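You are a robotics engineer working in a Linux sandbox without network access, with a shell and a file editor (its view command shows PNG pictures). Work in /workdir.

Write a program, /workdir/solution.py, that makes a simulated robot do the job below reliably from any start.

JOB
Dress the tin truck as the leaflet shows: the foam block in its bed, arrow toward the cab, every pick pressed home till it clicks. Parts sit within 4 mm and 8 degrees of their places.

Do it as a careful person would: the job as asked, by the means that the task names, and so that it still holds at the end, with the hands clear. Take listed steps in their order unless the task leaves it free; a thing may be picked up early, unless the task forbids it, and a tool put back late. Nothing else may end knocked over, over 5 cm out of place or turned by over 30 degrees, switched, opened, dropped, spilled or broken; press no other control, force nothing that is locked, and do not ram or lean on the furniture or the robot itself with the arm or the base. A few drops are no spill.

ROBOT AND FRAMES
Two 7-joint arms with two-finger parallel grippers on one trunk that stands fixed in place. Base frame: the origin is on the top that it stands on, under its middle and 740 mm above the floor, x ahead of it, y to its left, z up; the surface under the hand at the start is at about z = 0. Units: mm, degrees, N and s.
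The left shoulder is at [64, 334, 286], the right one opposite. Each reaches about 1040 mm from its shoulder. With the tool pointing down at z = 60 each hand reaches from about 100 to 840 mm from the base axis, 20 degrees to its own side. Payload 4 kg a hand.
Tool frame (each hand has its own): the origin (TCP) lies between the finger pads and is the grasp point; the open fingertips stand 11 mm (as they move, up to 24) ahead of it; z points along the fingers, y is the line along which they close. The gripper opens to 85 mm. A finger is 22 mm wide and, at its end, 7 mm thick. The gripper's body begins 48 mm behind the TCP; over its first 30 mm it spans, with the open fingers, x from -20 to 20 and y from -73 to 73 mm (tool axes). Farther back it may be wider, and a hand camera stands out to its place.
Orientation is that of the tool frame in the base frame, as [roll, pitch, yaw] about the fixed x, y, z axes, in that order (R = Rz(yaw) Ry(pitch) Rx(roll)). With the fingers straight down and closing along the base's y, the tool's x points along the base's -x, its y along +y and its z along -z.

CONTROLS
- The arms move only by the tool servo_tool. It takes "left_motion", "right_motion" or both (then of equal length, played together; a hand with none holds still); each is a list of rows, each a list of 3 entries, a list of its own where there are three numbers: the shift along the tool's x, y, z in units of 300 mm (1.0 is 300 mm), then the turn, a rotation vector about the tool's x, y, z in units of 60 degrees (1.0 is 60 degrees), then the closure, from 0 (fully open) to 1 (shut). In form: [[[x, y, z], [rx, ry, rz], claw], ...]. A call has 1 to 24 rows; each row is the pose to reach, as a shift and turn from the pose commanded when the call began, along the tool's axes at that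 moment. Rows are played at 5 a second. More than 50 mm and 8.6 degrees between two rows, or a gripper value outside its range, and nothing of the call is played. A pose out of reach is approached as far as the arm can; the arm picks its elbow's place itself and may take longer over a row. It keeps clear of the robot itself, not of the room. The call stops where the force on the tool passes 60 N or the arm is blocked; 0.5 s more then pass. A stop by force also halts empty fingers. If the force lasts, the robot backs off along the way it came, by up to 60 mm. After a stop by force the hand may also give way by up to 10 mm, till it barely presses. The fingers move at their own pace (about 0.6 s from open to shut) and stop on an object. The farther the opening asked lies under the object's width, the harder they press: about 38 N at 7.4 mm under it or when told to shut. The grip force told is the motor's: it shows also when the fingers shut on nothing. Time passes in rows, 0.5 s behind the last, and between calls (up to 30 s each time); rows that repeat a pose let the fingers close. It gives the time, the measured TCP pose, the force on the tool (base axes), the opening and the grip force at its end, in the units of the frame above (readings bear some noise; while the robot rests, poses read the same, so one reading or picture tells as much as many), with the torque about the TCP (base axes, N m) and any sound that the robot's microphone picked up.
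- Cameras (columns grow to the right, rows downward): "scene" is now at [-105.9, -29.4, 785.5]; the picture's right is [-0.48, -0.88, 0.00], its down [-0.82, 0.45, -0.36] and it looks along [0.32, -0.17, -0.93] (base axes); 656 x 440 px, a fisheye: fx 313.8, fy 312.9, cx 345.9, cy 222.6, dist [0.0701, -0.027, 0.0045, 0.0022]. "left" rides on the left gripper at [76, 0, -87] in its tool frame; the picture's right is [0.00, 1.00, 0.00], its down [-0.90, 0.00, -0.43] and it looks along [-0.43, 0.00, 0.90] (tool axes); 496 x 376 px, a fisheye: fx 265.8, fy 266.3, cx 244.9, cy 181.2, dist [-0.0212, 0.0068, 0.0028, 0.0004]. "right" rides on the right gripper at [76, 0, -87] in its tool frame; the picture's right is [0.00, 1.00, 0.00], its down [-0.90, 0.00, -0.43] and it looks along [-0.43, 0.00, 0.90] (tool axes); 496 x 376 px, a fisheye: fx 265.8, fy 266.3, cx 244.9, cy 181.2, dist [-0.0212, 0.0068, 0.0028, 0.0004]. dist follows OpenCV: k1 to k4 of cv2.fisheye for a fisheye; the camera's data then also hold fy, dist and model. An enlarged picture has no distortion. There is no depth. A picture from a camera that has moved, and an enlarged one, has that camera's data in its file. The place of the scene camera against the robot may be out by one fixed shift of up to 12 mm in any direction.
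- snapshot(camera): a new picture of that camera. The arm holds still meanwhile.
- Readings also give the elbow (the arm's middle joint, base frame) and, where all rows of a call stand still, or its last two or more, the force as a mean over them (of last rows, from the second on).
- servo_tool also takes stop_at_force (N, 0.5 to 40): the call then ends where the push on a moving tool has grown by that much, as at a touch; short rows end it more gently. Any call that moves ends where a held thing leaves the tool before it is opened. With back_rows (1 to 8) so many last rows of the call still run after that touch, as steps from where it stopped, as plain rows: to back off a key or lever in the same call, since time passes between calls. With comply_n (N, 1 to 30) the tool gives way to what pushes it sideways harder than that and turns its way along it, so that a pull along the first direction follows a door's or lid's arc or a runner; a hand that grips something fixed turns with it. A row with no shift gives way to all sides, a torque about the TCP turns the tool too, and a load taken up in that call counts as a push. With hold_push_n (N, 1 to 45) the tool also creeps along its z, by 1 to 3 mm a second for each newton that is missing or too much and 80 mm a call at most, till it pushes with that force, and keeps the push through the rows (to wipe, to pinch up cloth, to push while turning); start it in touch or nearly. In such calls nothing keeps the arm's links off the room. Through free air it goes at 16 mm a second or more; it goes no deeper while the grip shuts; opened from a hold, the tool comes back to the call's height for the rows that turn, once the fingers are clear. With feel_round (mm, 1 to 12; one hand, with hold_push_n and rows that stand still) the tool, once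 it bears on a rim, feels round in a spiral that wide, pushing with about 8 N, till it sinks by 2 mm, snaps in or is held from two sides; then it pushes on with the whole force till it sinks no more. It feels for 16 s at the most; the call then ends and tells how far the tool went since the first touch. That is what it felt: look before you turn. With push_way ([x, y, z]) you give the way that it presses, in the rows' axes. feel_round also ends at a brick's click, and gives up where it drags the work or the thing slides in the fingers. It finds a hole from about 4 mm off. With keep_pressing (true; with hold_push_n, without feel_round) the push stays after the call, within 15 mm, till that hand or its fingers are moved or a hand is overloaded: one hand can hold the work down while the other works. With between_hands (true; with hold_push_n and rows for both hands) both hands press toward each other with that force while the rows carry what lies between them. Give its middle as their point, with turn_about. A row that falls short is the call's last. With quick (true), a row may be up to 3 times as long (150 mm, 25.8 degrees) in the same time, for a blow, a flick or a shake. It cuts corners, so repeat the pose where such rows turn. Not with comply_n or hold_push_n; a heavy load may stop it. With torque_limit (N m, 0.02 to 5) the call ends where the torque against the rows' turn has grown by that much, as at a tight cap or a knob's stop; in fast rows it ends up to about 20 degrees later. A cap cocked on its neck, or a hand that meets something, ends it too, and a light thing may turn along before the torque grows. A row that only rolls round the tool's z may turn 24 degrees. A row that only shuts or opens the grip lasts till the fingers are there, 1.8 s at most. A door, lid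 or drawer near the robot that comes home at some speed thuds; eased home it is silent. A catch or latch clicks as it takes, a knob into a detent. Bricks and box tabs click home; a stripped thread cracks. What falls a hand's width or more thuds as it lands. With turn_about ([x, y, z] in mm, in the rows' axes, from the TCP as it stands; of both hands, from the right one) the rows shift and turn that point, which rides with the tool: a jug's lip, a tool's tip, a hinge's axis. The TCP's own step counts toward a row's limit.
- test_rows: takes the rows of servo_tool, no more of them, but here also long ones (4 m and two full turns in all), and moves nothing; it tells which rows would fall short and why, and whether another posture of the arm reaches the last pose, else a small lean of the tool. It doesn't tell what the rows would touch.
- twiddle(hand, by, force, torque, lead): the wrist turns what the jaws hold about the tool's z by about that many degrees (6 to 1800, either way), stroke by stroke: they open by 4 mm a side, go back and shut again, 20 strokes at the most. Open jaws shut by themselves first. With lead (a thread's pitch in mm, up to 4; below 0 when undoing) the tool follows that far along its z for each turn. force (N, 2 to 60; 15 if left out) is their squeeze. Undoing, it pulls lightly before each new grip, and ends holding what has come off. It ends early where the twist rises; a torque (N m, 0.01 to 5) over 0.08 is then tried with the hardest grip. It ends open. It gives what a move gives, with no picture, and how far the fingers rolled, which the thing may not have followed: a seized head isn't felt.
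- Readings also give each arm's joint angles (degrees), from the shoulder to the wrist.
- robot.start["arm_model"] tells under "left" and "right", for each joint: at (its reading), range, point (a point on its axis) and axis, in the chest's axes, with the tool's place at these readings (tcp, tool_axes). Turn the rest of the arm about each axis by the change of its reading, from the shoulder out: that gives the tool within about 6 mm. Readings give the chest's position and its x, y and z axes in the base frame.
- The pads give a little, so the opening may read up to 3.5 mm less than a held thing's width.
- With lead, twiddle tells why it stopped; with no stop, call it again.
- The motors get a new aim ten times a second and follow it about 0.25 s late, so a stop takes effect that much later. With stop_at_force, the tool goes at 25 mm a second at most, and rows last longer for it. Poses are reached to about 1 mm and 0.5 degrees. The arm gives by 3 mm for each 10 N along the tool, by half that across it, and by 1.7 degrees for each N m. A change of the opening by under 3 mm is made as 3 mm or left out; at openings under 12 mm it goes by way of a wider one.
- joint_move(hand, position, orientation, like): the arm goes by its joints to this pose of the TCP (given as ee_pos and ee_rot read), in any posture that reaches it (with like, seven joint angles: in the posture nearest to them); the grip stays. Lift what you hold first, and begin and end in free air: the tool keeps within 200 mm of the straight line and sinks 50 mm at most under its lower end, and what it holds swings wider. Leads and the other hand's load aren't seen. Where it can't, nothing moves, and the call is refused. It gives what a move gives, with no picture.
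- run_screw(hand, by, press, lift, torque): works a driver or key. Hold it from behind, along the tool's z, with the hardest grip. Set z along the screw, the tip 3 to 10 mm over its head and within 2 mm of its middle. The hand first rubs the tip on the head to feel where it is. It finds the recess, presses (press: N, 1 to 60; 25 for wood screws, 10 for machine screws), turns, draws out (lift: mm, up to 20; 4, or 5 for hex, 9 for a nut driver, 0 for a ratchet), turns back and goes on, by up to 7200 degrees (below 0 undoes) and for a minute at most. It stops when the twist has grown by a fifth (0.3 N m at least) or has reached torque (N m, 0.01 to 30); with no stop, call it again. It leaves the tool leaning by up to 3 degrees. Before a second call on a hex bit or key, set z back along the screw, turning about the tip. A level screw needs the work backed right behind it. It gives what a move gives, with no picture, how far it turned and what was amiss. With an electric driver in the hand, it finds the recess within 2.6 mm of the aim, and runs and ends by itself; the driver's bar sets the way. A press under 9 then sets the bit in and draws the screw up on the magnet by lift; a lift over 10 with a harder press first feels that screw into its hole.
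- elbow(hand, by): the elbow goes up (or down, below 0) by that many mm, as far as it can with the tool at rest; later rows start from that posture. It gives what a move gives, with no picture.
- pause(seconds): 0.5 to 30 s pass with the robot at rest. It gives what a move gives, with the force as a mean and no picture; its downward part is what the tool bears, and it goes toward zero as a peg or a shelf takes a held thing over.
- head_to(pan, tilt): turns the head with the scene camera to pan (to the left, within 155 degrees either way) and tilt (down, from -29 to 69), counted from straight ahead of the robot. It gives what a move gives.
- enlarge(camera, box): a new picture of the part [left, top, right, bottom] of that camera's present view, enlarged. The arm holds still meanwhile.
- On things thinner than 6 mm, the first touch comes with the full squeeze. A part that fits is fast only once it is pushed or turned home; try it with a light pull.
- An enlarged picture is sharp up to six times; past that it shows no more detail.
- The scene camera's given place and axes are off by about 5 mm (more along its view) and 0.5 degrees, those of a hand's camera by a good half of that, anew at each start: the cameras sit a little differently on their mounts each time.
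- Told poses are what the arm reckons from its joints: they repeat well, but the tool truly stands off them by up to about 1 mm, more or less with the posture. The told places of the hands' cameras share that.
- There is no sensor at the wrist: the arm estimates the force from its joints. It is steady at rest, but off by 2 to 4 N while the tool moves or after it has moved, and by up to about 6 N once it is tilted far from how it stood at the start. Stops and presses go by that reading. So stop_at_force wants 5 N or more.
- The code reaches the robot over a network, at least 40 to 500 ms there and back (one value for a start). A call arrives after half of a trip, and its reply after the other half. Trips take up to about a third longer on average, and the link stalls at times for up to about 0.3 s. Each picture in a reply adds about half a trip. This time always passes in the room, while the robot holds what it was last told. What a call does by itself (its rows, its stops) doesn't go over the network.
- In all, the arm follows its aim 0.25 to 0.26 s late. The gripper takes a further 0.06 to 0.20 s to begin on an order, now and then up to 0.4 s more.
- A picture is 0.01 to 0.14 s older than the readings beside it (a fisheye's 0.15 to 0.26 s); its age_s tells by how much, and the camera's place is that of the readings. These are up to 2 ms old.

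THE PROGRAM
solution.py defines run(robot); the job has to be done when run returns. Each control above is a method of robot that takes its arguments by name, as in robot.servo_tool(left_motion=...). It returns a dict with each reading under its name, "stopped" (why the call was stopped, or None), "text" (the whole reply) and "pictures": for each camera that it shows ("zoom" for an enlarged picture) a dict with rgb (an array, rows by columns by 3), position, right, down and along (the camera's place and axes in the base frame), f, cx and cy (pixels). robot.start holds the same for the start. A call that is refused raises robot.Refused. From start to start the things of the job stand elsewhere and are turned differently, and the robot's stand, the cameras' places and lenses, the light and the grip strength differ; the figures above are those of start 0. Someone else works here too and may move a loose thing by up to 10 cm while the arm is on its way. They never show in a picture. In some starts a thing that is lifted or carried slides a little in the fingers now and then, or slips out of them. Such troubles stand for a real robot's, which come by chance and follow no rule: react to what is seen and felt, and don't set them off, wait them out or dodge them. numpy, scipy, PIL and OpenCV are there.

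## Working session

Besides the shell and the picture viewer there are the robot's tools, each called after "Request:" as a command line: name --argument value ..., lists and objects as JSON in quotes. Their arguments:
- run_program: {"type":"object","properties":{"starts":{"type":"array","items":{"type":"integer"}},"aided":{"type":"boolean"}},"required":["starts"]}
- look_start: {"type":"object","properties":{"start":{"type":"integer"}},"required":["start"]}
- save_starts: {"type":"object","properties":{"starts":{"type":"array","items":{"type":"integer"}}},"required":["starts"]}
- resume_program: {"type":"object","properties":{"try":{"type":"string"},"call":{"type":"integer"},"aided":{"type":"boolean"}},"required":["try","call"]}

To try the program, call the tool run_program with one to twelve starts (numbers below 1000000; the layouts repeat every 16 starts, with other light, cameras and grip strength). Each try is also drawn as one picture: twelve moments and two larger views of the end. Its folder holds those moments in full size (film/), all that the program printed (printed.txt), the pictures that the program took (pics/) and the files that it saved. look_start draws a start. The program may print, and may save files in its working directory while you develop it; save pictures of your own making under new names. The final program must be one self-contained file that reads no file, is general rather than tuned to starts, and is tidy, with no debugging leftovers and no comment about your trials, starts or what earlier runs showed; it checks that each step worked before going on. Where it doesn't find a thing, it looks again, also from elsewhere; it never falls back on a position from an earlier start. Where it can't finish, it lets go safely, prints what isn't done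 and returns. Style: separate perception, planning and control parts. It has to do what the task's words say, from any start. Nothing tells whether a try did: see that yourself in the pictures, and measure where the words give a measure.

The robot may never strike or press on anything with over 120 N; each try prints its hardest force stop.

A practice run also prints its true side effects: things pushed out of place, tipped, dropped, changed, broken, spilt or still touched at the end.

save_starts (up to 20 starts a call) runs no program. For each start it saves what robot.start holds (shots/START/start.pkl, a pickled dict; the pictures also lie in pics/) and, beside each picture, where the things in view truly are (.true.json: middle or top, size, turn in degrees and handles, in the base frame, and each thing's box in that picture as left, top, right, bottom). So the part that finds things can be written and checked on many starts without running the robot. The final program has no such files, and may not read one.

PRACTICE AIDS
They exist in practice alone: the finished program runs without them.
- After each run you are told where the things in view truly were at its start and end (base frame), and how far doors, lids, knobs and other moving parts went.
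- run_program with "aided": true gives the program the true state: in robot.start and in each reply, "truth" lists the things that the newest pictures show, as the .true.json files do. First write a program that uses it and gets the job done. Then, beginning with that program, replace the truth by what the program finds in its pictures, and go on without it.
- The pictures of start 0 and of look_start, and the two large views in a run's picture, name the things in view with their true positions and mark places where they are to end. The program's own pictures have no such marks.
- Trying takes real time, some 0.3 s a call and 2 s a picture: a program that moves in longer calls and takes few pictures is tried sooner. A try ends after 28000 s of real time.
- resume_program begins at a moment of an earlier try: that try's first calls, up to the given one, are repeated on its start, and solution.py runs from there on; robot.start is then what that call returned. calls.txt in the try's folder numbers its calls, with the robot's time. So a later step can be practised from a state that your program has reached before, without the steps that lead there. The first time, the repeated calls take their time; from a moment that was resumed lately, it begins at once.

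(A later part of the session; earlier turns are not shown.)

```bash
cd /workdir; ls; ls src dev runs; cat src/10_geometry.py; cat src/20_robot.py
```

```text
dev
pics
runs
shots
solution.py
src
start0
tmp
dev:
base.py
e1.py
e2.py
e3.py
e4.py
e5.py
e6.py
mos.py
show.py

runs:
002_start1
003_start2
004_start2
005_start2
006_start6
007_start6
008_start6
009_start6
010_start6

src:
10_geometry.py
20_robot.py
# =============================================================================
# Geometry: poses are 4 x 4 matrices (or stacks of them), in mm and degrees
# =============================================================================

X, Y, Z = np.eye(3)


def unit(v):
    v = np.asarray(v, float)
    return v / np.maximum(np.linalg.norm(v, axis=-1, keepdims=True), 1e-12)


def pose(rotation=np.eye(3), position=(0, 0, 0)):
    rotation, position = np.asarray(rotation, float), np.asarray(position, float)
    out = np.zeros(np.broadcast_shapes(rotation.shape[:-2], position.shape[:-1]) + (4, 4))
    out[..., :3, :3], out[..., :3, 3], out[..., 3, 3] = rotation, position, 1
    return out


def shift(position):
    return pose(position=position)


def turn(axis, degrees):
    vector = unit(axis) * np.asarray(degrees, float)[..., None]
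    matrix = Rotation.from_rotvec(vector.reshape(-1, 3), degrees=True).as_matrix()
    return pose(matrix.reshape(vector.shape[:-1] + (3, 3)))


def nudge(step):
    """The small motion given by a shift and a rotation vector."""
    return pose(Rotation.from_rotvec(step[3:6], degrees=True).as_matrix(), step[:3])


def upright(x, y, yaw, z=0.0):
    return shift(np.stack(np.broadcast_arrays(x, y, z), -1)) @ turn(Z, yaw)


def inverse(frame):
    back = np.swapaxes(frame[..., :3, :3], -1, -2)
    return pose(back, -(back @ frame[..., :3, 3:])[..., 0])


def place(frame, points):
    """Points given in `frame`, in the frame's parent."""
    points = np.asarray(points, float)
    if points.ndim == 1:
        return frame[..., :3, :3] @ points + frame[..., :3, 3]
    return points @ np.swapaxes(frame[..., :3, :3], -1, -2) + frame[..., None, :3, 3]


def place_balls(frame, balls):
    centres = place(frame, balls[:, :3])
    return np.concatenate([centres, np.broadcast_to(balls[:, 3:], centres.shape[:-1] + (1,))], -1)


def frame_along(axis, origin, x_hint=X):
    """A frame whose z is `axis` and whose x is as near to `x_hint` as can be."""
    z = unit(axis)
    y = unit(np.cross(z, np.asarray(x_hint, float) + 1e-6 * np.array([0.3, 0.9, 0.5])))
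    return pose(np.stack([np.cross(y, z), y, z], -1), origin)


def yaw_of(frame):
    return np.degrees(np.arctan2(frame[..., 1, 0], frame[..., 0, 0]))


def angle_between(a, b):
    return np.degrees(np.arccos(np.clip(np.sum(unit(a) * unit(b), -1), -1, 1)))


def apart(a, b):
    """Distance and angle between two poses."""
    trace = np.sum(a[..., :3, :3] * b[..., :3, :3], (-1, -2))
    return (np.linalg.norm(a[..., :3, 3] - b[..., :3, 3], axis=-1),
            np.degrees(np.arccos(np.clip((trace - 1) / 2, -1, 1))))


def between(a, b, shares):
    """Poses on the straight way from a to b."""
    step, shares = inverse(a) @ b, np.asarray(shares, float)[:, None]
    vector = Rotation.from_matrix(step[:3, :3]).as_rotvec()
    return a @ pose(Rotation.from_rotvec(shares * vector).as_matrix(), shares * step[:3, 3])


def chain(start, end, radius, count):
    """Balls (x, y, z, radius) along a line."""
    centres = np.linspace(np.asarray(start, float), np.asarray(end, float), count, axis=-2)
    return np.concatenate([centres, np.full(centres.shape[:-1] + (1,), float(radius))], -1)


def grid(*axes):
    return np.stack(np.meshgrid(*axes, indexing="ij"), -1).reshape(-1, len(axes)).astype(float)
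# =============================================================================
# Model of the robot
# =============================================================================

HANDS = ("right", "left")
OTHER = {"left": "right", "right": "left"}
SHOULDER = {"left": np.array([60.0, 330.0, 286.0]), "right": np.array([60.0, -330.0, 286.0])}
JOINT_SIGN = {"left": np.array([-1, 1, 1, 1, 1, 1, 1.0]), "right": np.array([1, 1, -1, 1, -1, 1, -1.0])}
JOINT_LOW = np.array([-175, -126, -175, 2, -175, 5, -175.0])     # the wrist is never flipped
JOINT_HIGH = np.array([175, 126, 175, 145, 175, 117, 175.0])
UPPER_ARM, FOREARM, HAND_LENGTH = 420.8, 314.3, 309.5
SWIVELS = np.array([0, -15, 15, -30, 30, -50, 50.0])
FLANGE = turn(Z, 180.0)
FULL_GAP = 85.0
CAMERA_MOUNT = pose(np.array([[0, -0.9027, -0.4303], [1, 0, 0], [0, -0.4303, 0.9027]]), (76, 0, -87))
HEAD_MAST = np.vstack([chain((0, 0, 30), (10, 0, 130), 58, 3), chain((-15, 0, 170), (-160, 0, 760), 42, 12),
                       [(-125, 0, 800, 85)]])


def forward(hand, joints):
    """Tool pose, elbow and wrist for joint angles."""
    q = np.moveaxis(np.asarray(joints, float) * JOINT_SIGN[hand], -1, 0)
    elbow = shift(SHOULDER[hand]) @ turn(Z, q[0]) @ turn(Y, q[1]) @ turn(Z, q[2]) @ shift(Z * UPPER_ARM)
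    wrist = elbow @ turn(Y, q[3]) @ shift(Z * FOREARM)
    tool = wrist @ turn(Z, q[4]) @ turn(Y, q[5]) @ turn(Z, q[6]) @ shift(Z * HAND_LENGTH) @ FLANGE
    return tool, elbow[..., :3, 3], wrist[..., :3, 3]


def postures(hand, tools, swivels=SWIVELS):
    """Joint angles (..., swivel, 7) for tool poses, and each posture's room to its joint limits."""
    reach = (tools[..., :3, 3] - HAND_LENGTH * tools[..., :3, 2] - SHOULDER[hand])[..., None, :]
    length = np.linalg.norm(reach, axis=-1, keepdims=True)
    cosine = (length ** 2 - UPPER_ARM ** 2 - FOREARM ** 2) / (2 * UPPER_ARM * FOREARM)
    along = reach / length
    up = unit(Z - along * along[..., 2:])
    swivel = np.radians(swivels)[..., None]
    out = up * np.cos(swivel) + np.cross(along, up) * np.sin(swivel)
    run = np.clip((length ** 2 + UPPER_ARM ** 2 - FOREARM ** 2) / (2 * length * UPPER_ARM), -1, 1)
    z, y = along * run + out * np.sqrt(1 - run ** 2), np.cross(out, along)
    x = np.cross(y, z)
    side = np.where(x[..., 2] <= 0, 1.0, -1.0)
    q1 = np.arctan2(side * z[..., 1], side * z[..., 0])
    q2 = side * np.arccos(np.clip(z[..., 2], -1, 1))
    q3 = np.arctan2(side * y[..., 2], -side * x[..., 2])
    q4 = np.broadcast_to(np.arccos(np.clip(cosine, -1, 1)), x.shape[:-1] + (1,))
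    forearm = np.stack([x * np.cos(q4) - z * np.sin(q4), y, x * np.sin(q4) + z * np.cos(q4)], -2)
    wrist = forearm @ (tools @ FLANGE)[..., None, :3, :3]
    q5 = np.arctan2(wrist[..., 1, 2], wrist[..., 0, 2])
    q6 = np.arccos(np.clip(wrist[..., 2, 2], -1, 1))
    q7 = np.arctan2(wrist[..., 2, 1], -wrist[..., 2, 0])
    joints = np.degrees(np.stack([q1, q2, q3, q4[..., 0], q5, q6, q7], -1)) * JOINT_SIGN[hand]
    return joints, joint_room(joints)


def joint_room(joints):
    room = np.minimum(joints - JOINT_LOW, JOINT_HIGH - joints)
    room[..., 3] = np.minimum(room[..., 3], joints[..., 3] - 14)     # a stretched arm has no reserve
    return room.min(-1)


def swivel_of(hand, joints):
    _, elbow, wrist = forward(hand, joints)
    along = unit(wrist - SHOULDER[hand])
    up, arm = unit(Z - along * along[2]), elbow - SHOULDER[hand]
    return np.degrees(np.arctan2(arm @ np.cross(along, up), arm @ up))


def fingertip(gap):
    """How far the fingertips stand ahead of the TCP."""
    return -33.2 + np.sqrt(57.2 ** 2 - (gap / 2 - 5.2) ** 2)


@functools.lru_cache(maxsize=None)
def hand_balls(gap):
    """The gripper with its camera as balls in the tool frame."""
    half, tip = gap / 2, fingertip(gap)
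    crank = (0, 55 + 7 * min(1, gap / 45), -63 - 25 * gap / FULL_GAP)
    finger = np.vstack([
        grid([-10.5, 10.5], [half + 0.5, half + 6.5], [tip - 0.5], [0.5]),
        grid([-7.5, 0, 7.5], [half + 3.5], tip - np.array([3.5, 11, 20, 31]), [3.6]),
        grid([-2.5, 2.5], [half + 6.7], tip - np.array([12, 22, 33]), [6.6]),
        grid([-7, 7], [half + 8], [tip - 45], [8]),
        *(chain((x, half + 24, tip - 50), np.add(crank, (x, 0, 0)), 8.5, 4) for x in (-6, 6)),
        *(chain((x, half + 7, tip - 58), (x, 14, -76), 8, 3) for x in (-12, 12))])
    body = np.vstack([grid([0], [-10, 10], [-62], [16]), grid([0], [-25, 0, 25], [-84], [19]),
                      grid([-20, 20], [-17, 17], [-116], [16]), chain((0, 0, -135), (0, 0, -200), 40, 3),
                      grid([-45], [-9, 9], [-96, -112], [15]), [(80, 0, -101, 20), (52, 0, -118, 10)],
                      grid([62], [-28, 0, 28], [-156], [22])])
    return np.vstack([finger, finger * (1, -1, 1, 1), body])


def arm_balls(hand, joints):
    """Tool pose, and the links from shoulder to gripper as balls."""
    tool, elbow, wrist = forward(hand, joints)
    shoulder = np.broadcast_to(SHOULDER[hand], elbow.shape)
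    links = np.concatenate([chain(shoulder, elbow, 54, 7)[..., 1:, :], chain(elbow, wrist, 50, 6)[..., 1:, :],
                            chain(wrist, wrist + 80 * tool[..., :3, 2], 45, 3)[..., 1:, :]], -2)
    return tool, links


def column_balls(hand):
    return chain(SHOULDER[hand] * (1, 1, 0) + 20 * Z, SHOULDER[hand], 56, 7)
```

```bash
cd /workdir; cat dev/base.py; cat dev/show.py; cat dev/e6.py
```

```text
import numpy as np, cv2, time, pickle
from scipy.spatial.transform import Rotation as Rot

def rpy2R(r): return Rot.from_euler('xyz', r, degrees=True).as_matrix()
def R2rpy(R): return Rot.from_matrix(R).as_euler('xyz', degrees=True)
def rot(axis, deg):
    axis=np.asarray(axis,float); return Rot.from_rotvec(axis/np.linalg.norm(axis)*np.radians(deg)).as_matrix()
DOWN=rpy2R([180,0,180])
class Ctl:
    def __init__(s, robot):
        s.r=robot; s.last=robot.start
        s.claw={h:max(0.,min(1.,1-robot.start[h+'_finger_gap']/85.)) for h in ('left','right')}
    def pose(s,h): return np.array(s.last[h+'_ee_pos'],float), rpy2R(s.last[h+'_ee_rot'])
    def rows(s,h,p,R,step=45,ang=8,claw=None):
        p0,R0=s.pose(h)
        d=R0.T@(np.asarray(p,float)-p0); rv=Rot.from_matrix(R0.T@R).as_rotvec(degrees=True)
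        n=int(max(1,np.ceil(np.linalg.norm(d)/step),np.ceil(np.linalg.norm(rv)/ang)))
        c=s.claw[h] if claw is None else claw
        return [[list(d*k/n/300),list(rv*k/n/60),c] for k in range(1,n+1)]
    def move(s,h,p,R,step=45,ang=8,**kw):
        for _ in range(6):
            rows=s.rows(h,p,R,step,ang)
            s.last=s.r.servo_tool(**{h+'_motion':rows[:24]},**kw)
            if s.last['stopped']: print('stopped',s.last['stopped']); break
            if len(rows)<=24: break
        p1,R1=s.pose(h)
        print('move',h,np.round(p),'err',np.round(p1-p,1),round(Rot.from_matrix(R1.T@R).magnitude()*57.3,1),s.last[h+'_joint angles'])
        return s.last
    def grip(s,h,gap):
        s.claw[h]=float(np.clip(1-gap/85.,0,1))
        s.last=s.r.servo_tool(**{h+'_motion':[[[0,0,0],[0,0,0],s.claw[h]]]*2})
        return s.last

CAM_P=np.array([76.,0,-87]); CAM_R=np.array([[0,1,0],[-0.9027,0,-0.4303],[-0.4303,0,0.9027]]).T  # columns right, down, along
def project(p,X):
    d=np.asarray(X,float)-p['position']; x=d@p['right']; y=d@p['down']; z=d@p['along']
    if p.get('model')=='fisheye':
        r=np.hypot(x,y); th=np.arctan2(r,z); k=p['dist']; t2=th*th
        s=th*(1+t2*(k[0]+t2*(k[1]+t2*(k[2]+t2*k[3]))))/np.maximum(r,1e-9)
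        return np.stack([p['f']*x*s+p['cx'],p['fy']*y*s+p['cy']],-1)
    return np.stack([p['f']*x/z+p['cx'],p['f']*y/z+p['cy']],-1)
def cam_pose(target,R,dist):
    """TCP position so that camera looks at target"""
    along=R@CAM_R[:,2]
    return np.asarray(target,float)-along*dist-R@CAM_P
def hand_cam(c,h):
    p,R=c.pose(h); d=dict(c.r.start['pictures'][h]); A=R@CAM_R
    d.update(position=p+R@CAM_P,right=A[:,0],down=A[:,1],along=A[:,2]); return d
def zoom(c,h,X,rad):
    cam=hand_cam(c,h); u=project(cam,X); s=rad/np.linalg.norm(np.asarray(X)-cam['position'])*cam['f']
    b=[int(max(0,u[0]-s)),int(max(0,u[1]-s)),int(min(495,u[0]+s)),int(min(375,u[1]+s))]
    return c.r.enlarge(camera=h,box=b)
def Rz(a): return rot([0,0,1],a)
def Ry(a): return rot([0,1,0],a)
def Rx(a): return rot([1,0,0],a)
def rays(p,uv):
    uv=np.asarray(uv,float); x=(uv[...,0]-p['cx'])/p['f']; y=(uv[...,1]-p['cy'])/p.get('fy',p['f'])
    if p.get('model')=='fisheye':
        rd=np.maximum(np.hypot(x,y),1e-9); th=rd.copy(); k=p['dist']
        for _ in range(8):
            t2=th*th; th=rd/(1+t2*(k[0]+t2*(k[1]+t2*(k[2]+t2*k[3]))))
        d=np.stack([x/rd*np.sin(th),y/rd*np.sin(th),np.cos(th)],-1)
    else:
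        d=np.stack([x,y,np.ones_like(x)],-1); d/=np.linalg.norm(d,axis=-1,keepdims=True)
    return d@np.array([p['right'],p['down'],p['along']])
def onz(p,uv,z):
    d=rays(p,uv); return p['position']+d*((z-p['position'][2])/d[...,2])[...,None]
def tri(obs):
    A=np.zeros((3,3));b=np.zeros(3)
    for p,uv in obs:
        d=rays(p,uv); M=np.eye(3)-np.outer(d,d); A+=M; b+=M@p['position']
    return np.linalg.solve(A,b)
SIGNS={'left':np.array([-1,1,1,1,1,1,1.]),'right':np.array([1,1,-1,1,-1,1,-1.])}
SH={'left':np.array([60,330,286.]),'right':np.array([60,-330,286.])}
LIM=np.array([175,126,175,145,175,117,175.])
def ik_all(h,p,R):
    L1,L2,L3=420.8,314.3,309.5
    w=np.asarray(p,float)-R[:,2]*L3-SH[h]; d=np.linalg.norm(w)
    c4=(d*d-L1*L1-L2*L2)/(2*L1*L2)
    if abs(c4)>1: return np.zeros((0,7))
    q4=np.arccos(c4); n=w/d; u=np.array([0,0,1.])-n*n[2]; u/=np.linalg.norm(u); v=np.cross(n,u)
    a=(d*d+L1*L1-L2*L2)/(2*d); r=np.sqrt(L1*L1-a*a); out=[]
    for psi in np.radians(np.arange(-80,81,10)):
        e=n*a+r*(u*np.cos(psi)+v*np.sin(psi)); z=e/L1; y=np.cross(e,w-e); y/=np.linalg.norm(y); A=np.array([np.cross(y,z),y,z]).T
        B=(A@Ry(np.degrees(q4))).T@R@np.diag([-1,-1,1.])
        e1=Rot.from_matrix(A).as_euler('ZYZ',degrees=True); e2=Rot.from_matrix(B).as_euler('ZYZ',degrees=True)
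        for f1 in (0,1):
            for f2 in (0,1):
                a1=e1 if not f1 else np.array([e1[0]+180,-e1[1],e1[2]+180]); a2=e2 if not f2 else np.array([e2[0]+180,-e2[1],e2[2]+180])
                q=(np.r_[a1,np.degrees(q4),a2]*SIGNS[h]+180)%360-180
                out.append(np.r_[q,np.degrees(psi)])
    return np.array(out)
def jmove(c,h,p,R):
    Q=ik_all(h,p,R); q0=np.array(c.last[h+'_joint angles'])
    m=(LIM-abs(Q[:,:7])).min(1)
    cost=abs(Q[:,:7]-q0).sum(1)*0.1+abs(Q[:,7])*0.3-np.minimum(m,25)*3+1000*(m<0)
    q=Q[np.argmin(cost),:7]
    t=c.last['time_s']
    try: c.last=c.r.joint_move(hand=h,position=list(map(float,p)),orientation=list(map(float,R2rpy(R))),like=list(map(float,q)))
    except c.r.Refused as e:
        print('REFUSED',e,np.round(q0),np.round(q)); return c.move(h,p,R)
    p1,R1=c.pose(h)
    print('jmove',h,np.round(p),'err',np.round(p1-p,1),round(Rot.from_matrix(R1.T@R).magnitude()*57.3,1),np.round(q),c.last[h+'_joint angles'],c.last['stopped'],round(c.last['time_s']-t,1))
    return c.last
def aim(pos,target,up=(0,0,1)):
    """tool pose with camera at pos looking at target, camera on the 'up' side of the tool"""
    a=np.asarray(target,float)-pos; a/=np.linalg.norm(a); d=-(np.array(up,float)-a*np.dot(a,up)); d/=np.linalg.norm(d)
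    R=np.array([np.cross(d,a),d,a]).T@CAM_R.T
    R=Rot.from_matrix(R).as_matrix()
    return np.asarray(pos,float)-R@CAM_P,R
HOLES=np.array([[70,-45,85],[31,-45,85],[-21,-45,85],[-65,-43,85],[-67,0,85],[-65,43,85],[-21,45,85],[31,45,85],[70,45,85],[51,0,112],[18,12,112],[-13,0,112.]])
def find_ring(p,X,R,reach=9,S=4.):
    n=int((reach+9)*S); g=(np.arange(2*n+1)-n)/S
    U,V=np.meshgrid(g,g); uv=project(p,X+U[...,None]*R[:,0]+V[...,None]*R[:,1]).astype('f4')
    h,w=p['rgb'].shape[:2]; c=uv[n,n]
    if not (8<c[0]<w-8 and 8<c[1]<h-8): return None
    im=cv2.remap(p['rgb'],uv[...,0],uv[...,1],cv2.INTER_CUBIC,borderMode=cv2.BORDER_REPLICATE).astype('f4')
    L=np.log(im+8); m=int(8.5*S); r=np.hypot(U,V)[n-m:n+m+1,n-m:n+m+1]
    k=lambda a,b:(lambda t:(t/t.sum()).astype('f4'))(np.clip((r-a)*S+.5,0,1)*np.clip((b-r)*S+.5,0,1))
    f=lambda K,I:cv2.filter2D(I,-1,K)
    core,ring,out=f(k(-1,2.6),L),f(k(3.8,6.2),L),f(k(7.2,8.4),L)
    var=np.sqrt(np.maximum(f(k(3.8,6.2),L*L)-ring**2,0).sum(-1))
    sc=np.linalg.norm(ring-out,axis=-1)+0.6*(ring-core).sum(-1)/1.73-2*var
    sc[np.hypot(U,V)>reach]=-9
    j,i=np.unravel_index(np.argmax(sc),sc.shape); c=np.array([i,j],float)
    A=np.linspace(0,2*np.pi,48,endpoint=False); D=np.stack([np.cos(A),np.sin(A)],-1); rr=np.arange(4.7,8.8,0.125)
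    for _ in range(2):
        q=(c+D[:,None]*rr[None,:,None]*S).astype('f4'); pr=cv2.remap(im,q[...,0],q[...,1],cv2.INTER_LINEAR)
        gr=np.diff(pr,axis=1); dirn=np.median(pr[:,-6:].mean(1)-pr[:,:6].mean(1),axis=0); gr=np.maximum(gr@dirn,0)**3
        e=(gr*(rr[1:]+rr[:-1])/2).sum(1)/(gr.sum(1)+1e-9)
        M=np.c_[D,np.ones(48)]; wt=np.ones(48)
        for _ in range(5):
            x=np.linalg.lstsq(M*wt[:,None],e*wt,rcond=None)[0]; res=e-M@x; wt=1/(1+(res/0.25)**2)
        c=c+x[:2]*S
    q=(c-n)/S
    return project(p,X+q[0]*R[:,0]+q[1]*R[:,1]),sc[j,i],x[2],np.median(abs(res))
def truth(r,name): return [t for t in r['truth'] if name in t['name']]
import pickle,sys,cv2,numpy as np
def sheet(ims,cols,out,names=None,size=496):
    T=[]
    for i,im in enumerate(ims):
        s=size/max(im.shape[:2]); im=cv2.resize(im,None,fx=s,fy=s,interpolation=cv2.INTER_AREA if s<1 else cv2.INTER_CUBIC)
        t=np.zeros((size,size,3),np.uint8); t[:im.shape[0],:im.shape[1]]=im[:size,:size]
        if names: cv2.putText(t,str(names[i]),(4,16),0,0.55,(0,255,255),1,cv2.LINE_AA)
        T.append(t)
    while len(T)%cols: T.append(np.zeros_like(T[0]))
    cv2.imwrite(out,np.vstack([np.hstack(T[i:i+cols]) for i in range(0,len(T),cols)]))
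if __name__=='__main__':
    P=pickle.load(open(sys.argv[1],'rb'))
    sheet([p['rgb'][...,::-1].copy() for p in P.values()],4,'tmp/o.png',list(P))
def run(robot):
    c=Ctl(robot); P={}
    robot.start.setdefault('pictures',{})
    robot.start['pictures']['left']=robot.start['pictures']['right']=robot.snapshot(camera='right')['pictures']['right']
    def keep(n,r):
        P[n]=dict(r['pictures']['zoom'],L=c.pose('left'),R=c.pose('right'),truth=r['truth'])
        print(n,[(t['centre'],t['tilt']) for t in truth(r,'yellow')+truth(r,'foam')])
    def say(r,n=''): print(n,r['right_ee_pos'],r['right_wrist_force'],r['right_finger_gap'],r['right_grasp_force'],r['stopped'],r.get('heard',''))
    R=Rz(-90)@DOWN
    Y=np.array([492,-202,0.])
    c.move('right',Y+[0,0,300],R)
    c.grip('right',65)
    c.move('right',Y+[0,0,66],R,step=30)
    say(c.grip('right',0))
    c.move('right',Y+[0,0,130],R,step=10)
    H=np.array([348,-234,46.])+Rz(91.2)@[-67.5,0,85]
    c.move('right',Y+[0,0,260],R)
    c.move('right',H+[0,0,80],R)
    jmove(c,'left',*aim([520,-160,270],H+[0,0,20],(0,0,-1)))
    c.move('right',H+[0,0,64],R)
    def rel(*ds):
        rows=[];p=np.zeros(3)
        for d,n in ds:
            for k in range(n): rows.append([list(R.T@(p+np.array(d)*(k+1)/n)/300),[0,0,0],1])
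            p=p+d
        c.last=robot.servo_tool(right_motion=rows); return c.last
    keep('own',zoom(c,'right',H+[0,0,20],40)); keep('obs',zoom(c,'left',H+[0,0,10],40))
    rel(([-4,0,0],1))
    good=[]
    for i in range(7):
        say(c.last,'up%d'%i)
        r=rel(([0,0,-7],4),([0,0,0],2)); say(r,'   down')
        if r['right_wrist_force'][2]<3.5:
            r=rel(([0,0,-4],3),([0,0,0],2)); say(r,'   deeper')
            if r['right_wrist_force'][2]<5: good.append(i)
            rel(([0,0,11],2),([0.8,0,0],1),([0,0,0],1))
        else: rel(([0,0,7],2),([0.8,0,0],1),([0,0,0],1))
    keep('own2',zoom(c,'right',H+[0,0,20],40)); keep('obs2',zoom(c,'left',H+[0,0,10],40))
    if good:
        rel(([-0.8*(7-np.mean(good)),0,0],2))
        say(rel(([0,0,-12],6),([0,0,0],2)))
        for i in range(22):
            r=rel(([0,0,-(3 if i<4 else 1)],1),([0,0,0],2)); say(r)
            if r['right_wrist_force'][2]>28 or r.get('heard'): break
        print(r['text'][-300:])
        keep('obs3',zoom(c,'left',H+[0,0,20],60))
        say(c.grip('right',55))
        c.move('right',H+[0,0,150],R)
        keep('obs4',zoom(c,'left',H+[0,0,20],60))
    pickle.dump(P,open('p.pkl','wb'))
```

View /workdir/start0/pics/000_scene.png

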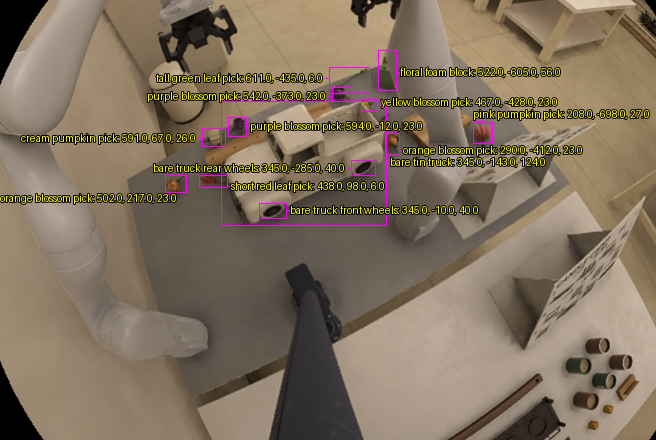

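```bash
cd /workdir; ls shots/3 shots/3/pics; cat shots/3/pics/*scene*.true.json | head -c 3000; echo; python3 dev/show.py runs/005_start2/p.pkl; cat dev/mos.py
```

```text
shots/3:
pics
start.pkl

shots/3/pics:
000_left.json
000_left.png
000_left.true.json
000_right.json
000_right.png
000_right.true.json
000_scene.json
000_scene.png
000_scene.true.json
{"time_s": 0.0, "things": [{"name": "bare tin truck", "centre": [245.0, -142.0, 124.0], "size": [435.0, 187.0, 180.0], "yaw": 90.0, "tilt": 0, "foot_top_z": [34.0, 214.0], "box": [222, 149, 393, 289]}, {"name": "floral foam block", "centre": [454.0, -539.0, 56.0], "size": [162.0, 107.0, 112.0], "yaw": -112.0, "tilt": 0, "foot_top_z": [0.0, 112.0], "box": [358, 91, 408, 136]}, {"name": "orange blossom pick", "centre": [409.0, -316.0, 34.0], "size": [45.0, 45.0, 70.0], "yaw": 11.0, "tilt": 12, "foot_top_z": [-6.0, 75.0], "box": [324, 140, 340, 158]}, {"name": "orange blossom pick", "centre": [481.0, 26.0, 23.0], "size": [45.0, 45.0, 70.0], "yaw": -99.0, "tilt": 90, "foot_top_z": [0.0, 45.0], "box": [209, 181, 233, 197]}, {"name": "purple blossom pick", "centre": [119.0, -694.0, 23.0], "size": [45.0, 45.0, 70.0], "yaw": 133.0, "tilt": 90, "foot_top_z": [0.0, 45.0], "box": [478, 158, 492, 179]}, {"name": "purple blossom pick", "centre": [226.0, 145.0, 23.0], "size": [45.0, 45.0, 70.0], "yaw": -23.0, "tilt": 90, "foot_top_z": [0.0, 45.0], "box": [207, 266, 225, 294]}, {"name": "yellow blossom pick", "centre": [471.0, -262.0, 32.0], "size": [45.0, 45.0, 70.0], "yaw": -130.0, "tilt": 135, "foot_top_z": [-12.0, 77.0], "box": [298, 139, 314, 155]}, {"name": "short red leaf pick", "centre": [120.0, -568.0, 6.0], "size": [43.0, 14.0, 144.0], "yaw": -44.0, "tilt": 92, "foot_top_z": [-4.0, 15.0], "box": [458, 188, 478, 200]}, {"name":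 "short red leaf pick", "centre": [500.0, -129.0, 6.0], "size": [43.0, 14.0, 144.0], "yaw": -18.0, "tilt": 92, "foot_top_z": [-4.0, 15.0], "box": [243, 156, 290, 167]}, {"name": "tall green leaf pick", "centre": [385.0, -387.0, 6.0], "size": [43.0, 14.0, 186.0], "yaw": -127.0, "tilt": 91, "foot_top_z": [-3.0, 15.0]}, {"name": "tall green leaf pick", "centre": [281.0, -380.0, 6.0], "size": [43.0, 14.0, 186.0], "yaw": -149.0, "tilt": 91, "foot_top_z": [-3.0, 15.0]}, {"name": "pink pumpkin pick", "centre": [122.0, -485.0, 27.0], "size": [56.0, 56.0, 82.0], "yaw": 137.0, "tilt": 84, "foot_top_z": [-16.0, 71.0]}, {"name": "cream pumpkin pick", "centre": [501.0, -320.0, 26.0], "size": [50.0, 50.0, 77.0], "yaw": -133.0, "tilt": 96, "foot_top_z": [-3.0, 55.0], "box": [309, 125, 332, 142]}, {"name": "black sign pick", "centre": [197.0, -550.0, 69.0], "size": [66.0, 9.0, 118.0], "yaw": 90.0, "tilt": 0, "foot_top_z": [10.0, 128.0]}, {"name": "long pick rack", "centre": [410.0, -100.0, 17.0], "size": [420.0, 60.0, 34.0], "yaw": 90.0, "tilt": 0, "foot_top_z": [0.0, 34.0], "box": [199, 146, 336, 230]}, {"name": "bare truck front wheels", "centre": [245.0, -10.0, 40.0], "moves": "turns", "axis": [-1.0, 0.0, 0.0], "pivot": [245.0, -10.0, 40.0], "now": -0.0, "shut_open": [0.0, 360.0], "box": [265, 264, 291, 279]}]}
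import pickle,numpy as np,cv2
P=pickle.load(open('runs/004_start2/leaf.pkl','rb'))
p=P[7]
print({k:v for k,v in p.items() if k!='rgb'})
# leaflet plane
n=np.array([0.9,0,0.44]); n/=np.linalg.norm(n); o=np.array([25,-640,133.])
u=np.array([0,1.,0]); v=np.cross(u,n); v*= -np.sign(v[2])
S=5
U,V=np.meshgrid(np.arange(-230,230,1/S),np.arange(-170,170,1/S))
X=o+U[...,None]*u+V[...,None]*v
out=np.zeros(U.shape+(3,),np.uint8); best=np.full(U.shape,1e9)
for p in P:
    d=X-p['position']; z=d@p['along']; x=(d@p['right'])/z*p['f']+p['cx']; y=(d@p['down'])/z*p['f']+p['cy']
    h,w=p['rgb'].shape[:2]
    m=np.maximum(abs(x-w/2)/(w/2),abs(y-h/2)/(h/2))
    im=cv2.remap(p['rgb'],x.astype('f4'),y.astype('f4'),cv2.INTER_CUBIC)
    k=(m<best)&(m<1); out[k]=im[k]; best[k]=m[k]
cv2.imwrite('tmp/leaflet.png',out[...,::-1])
```

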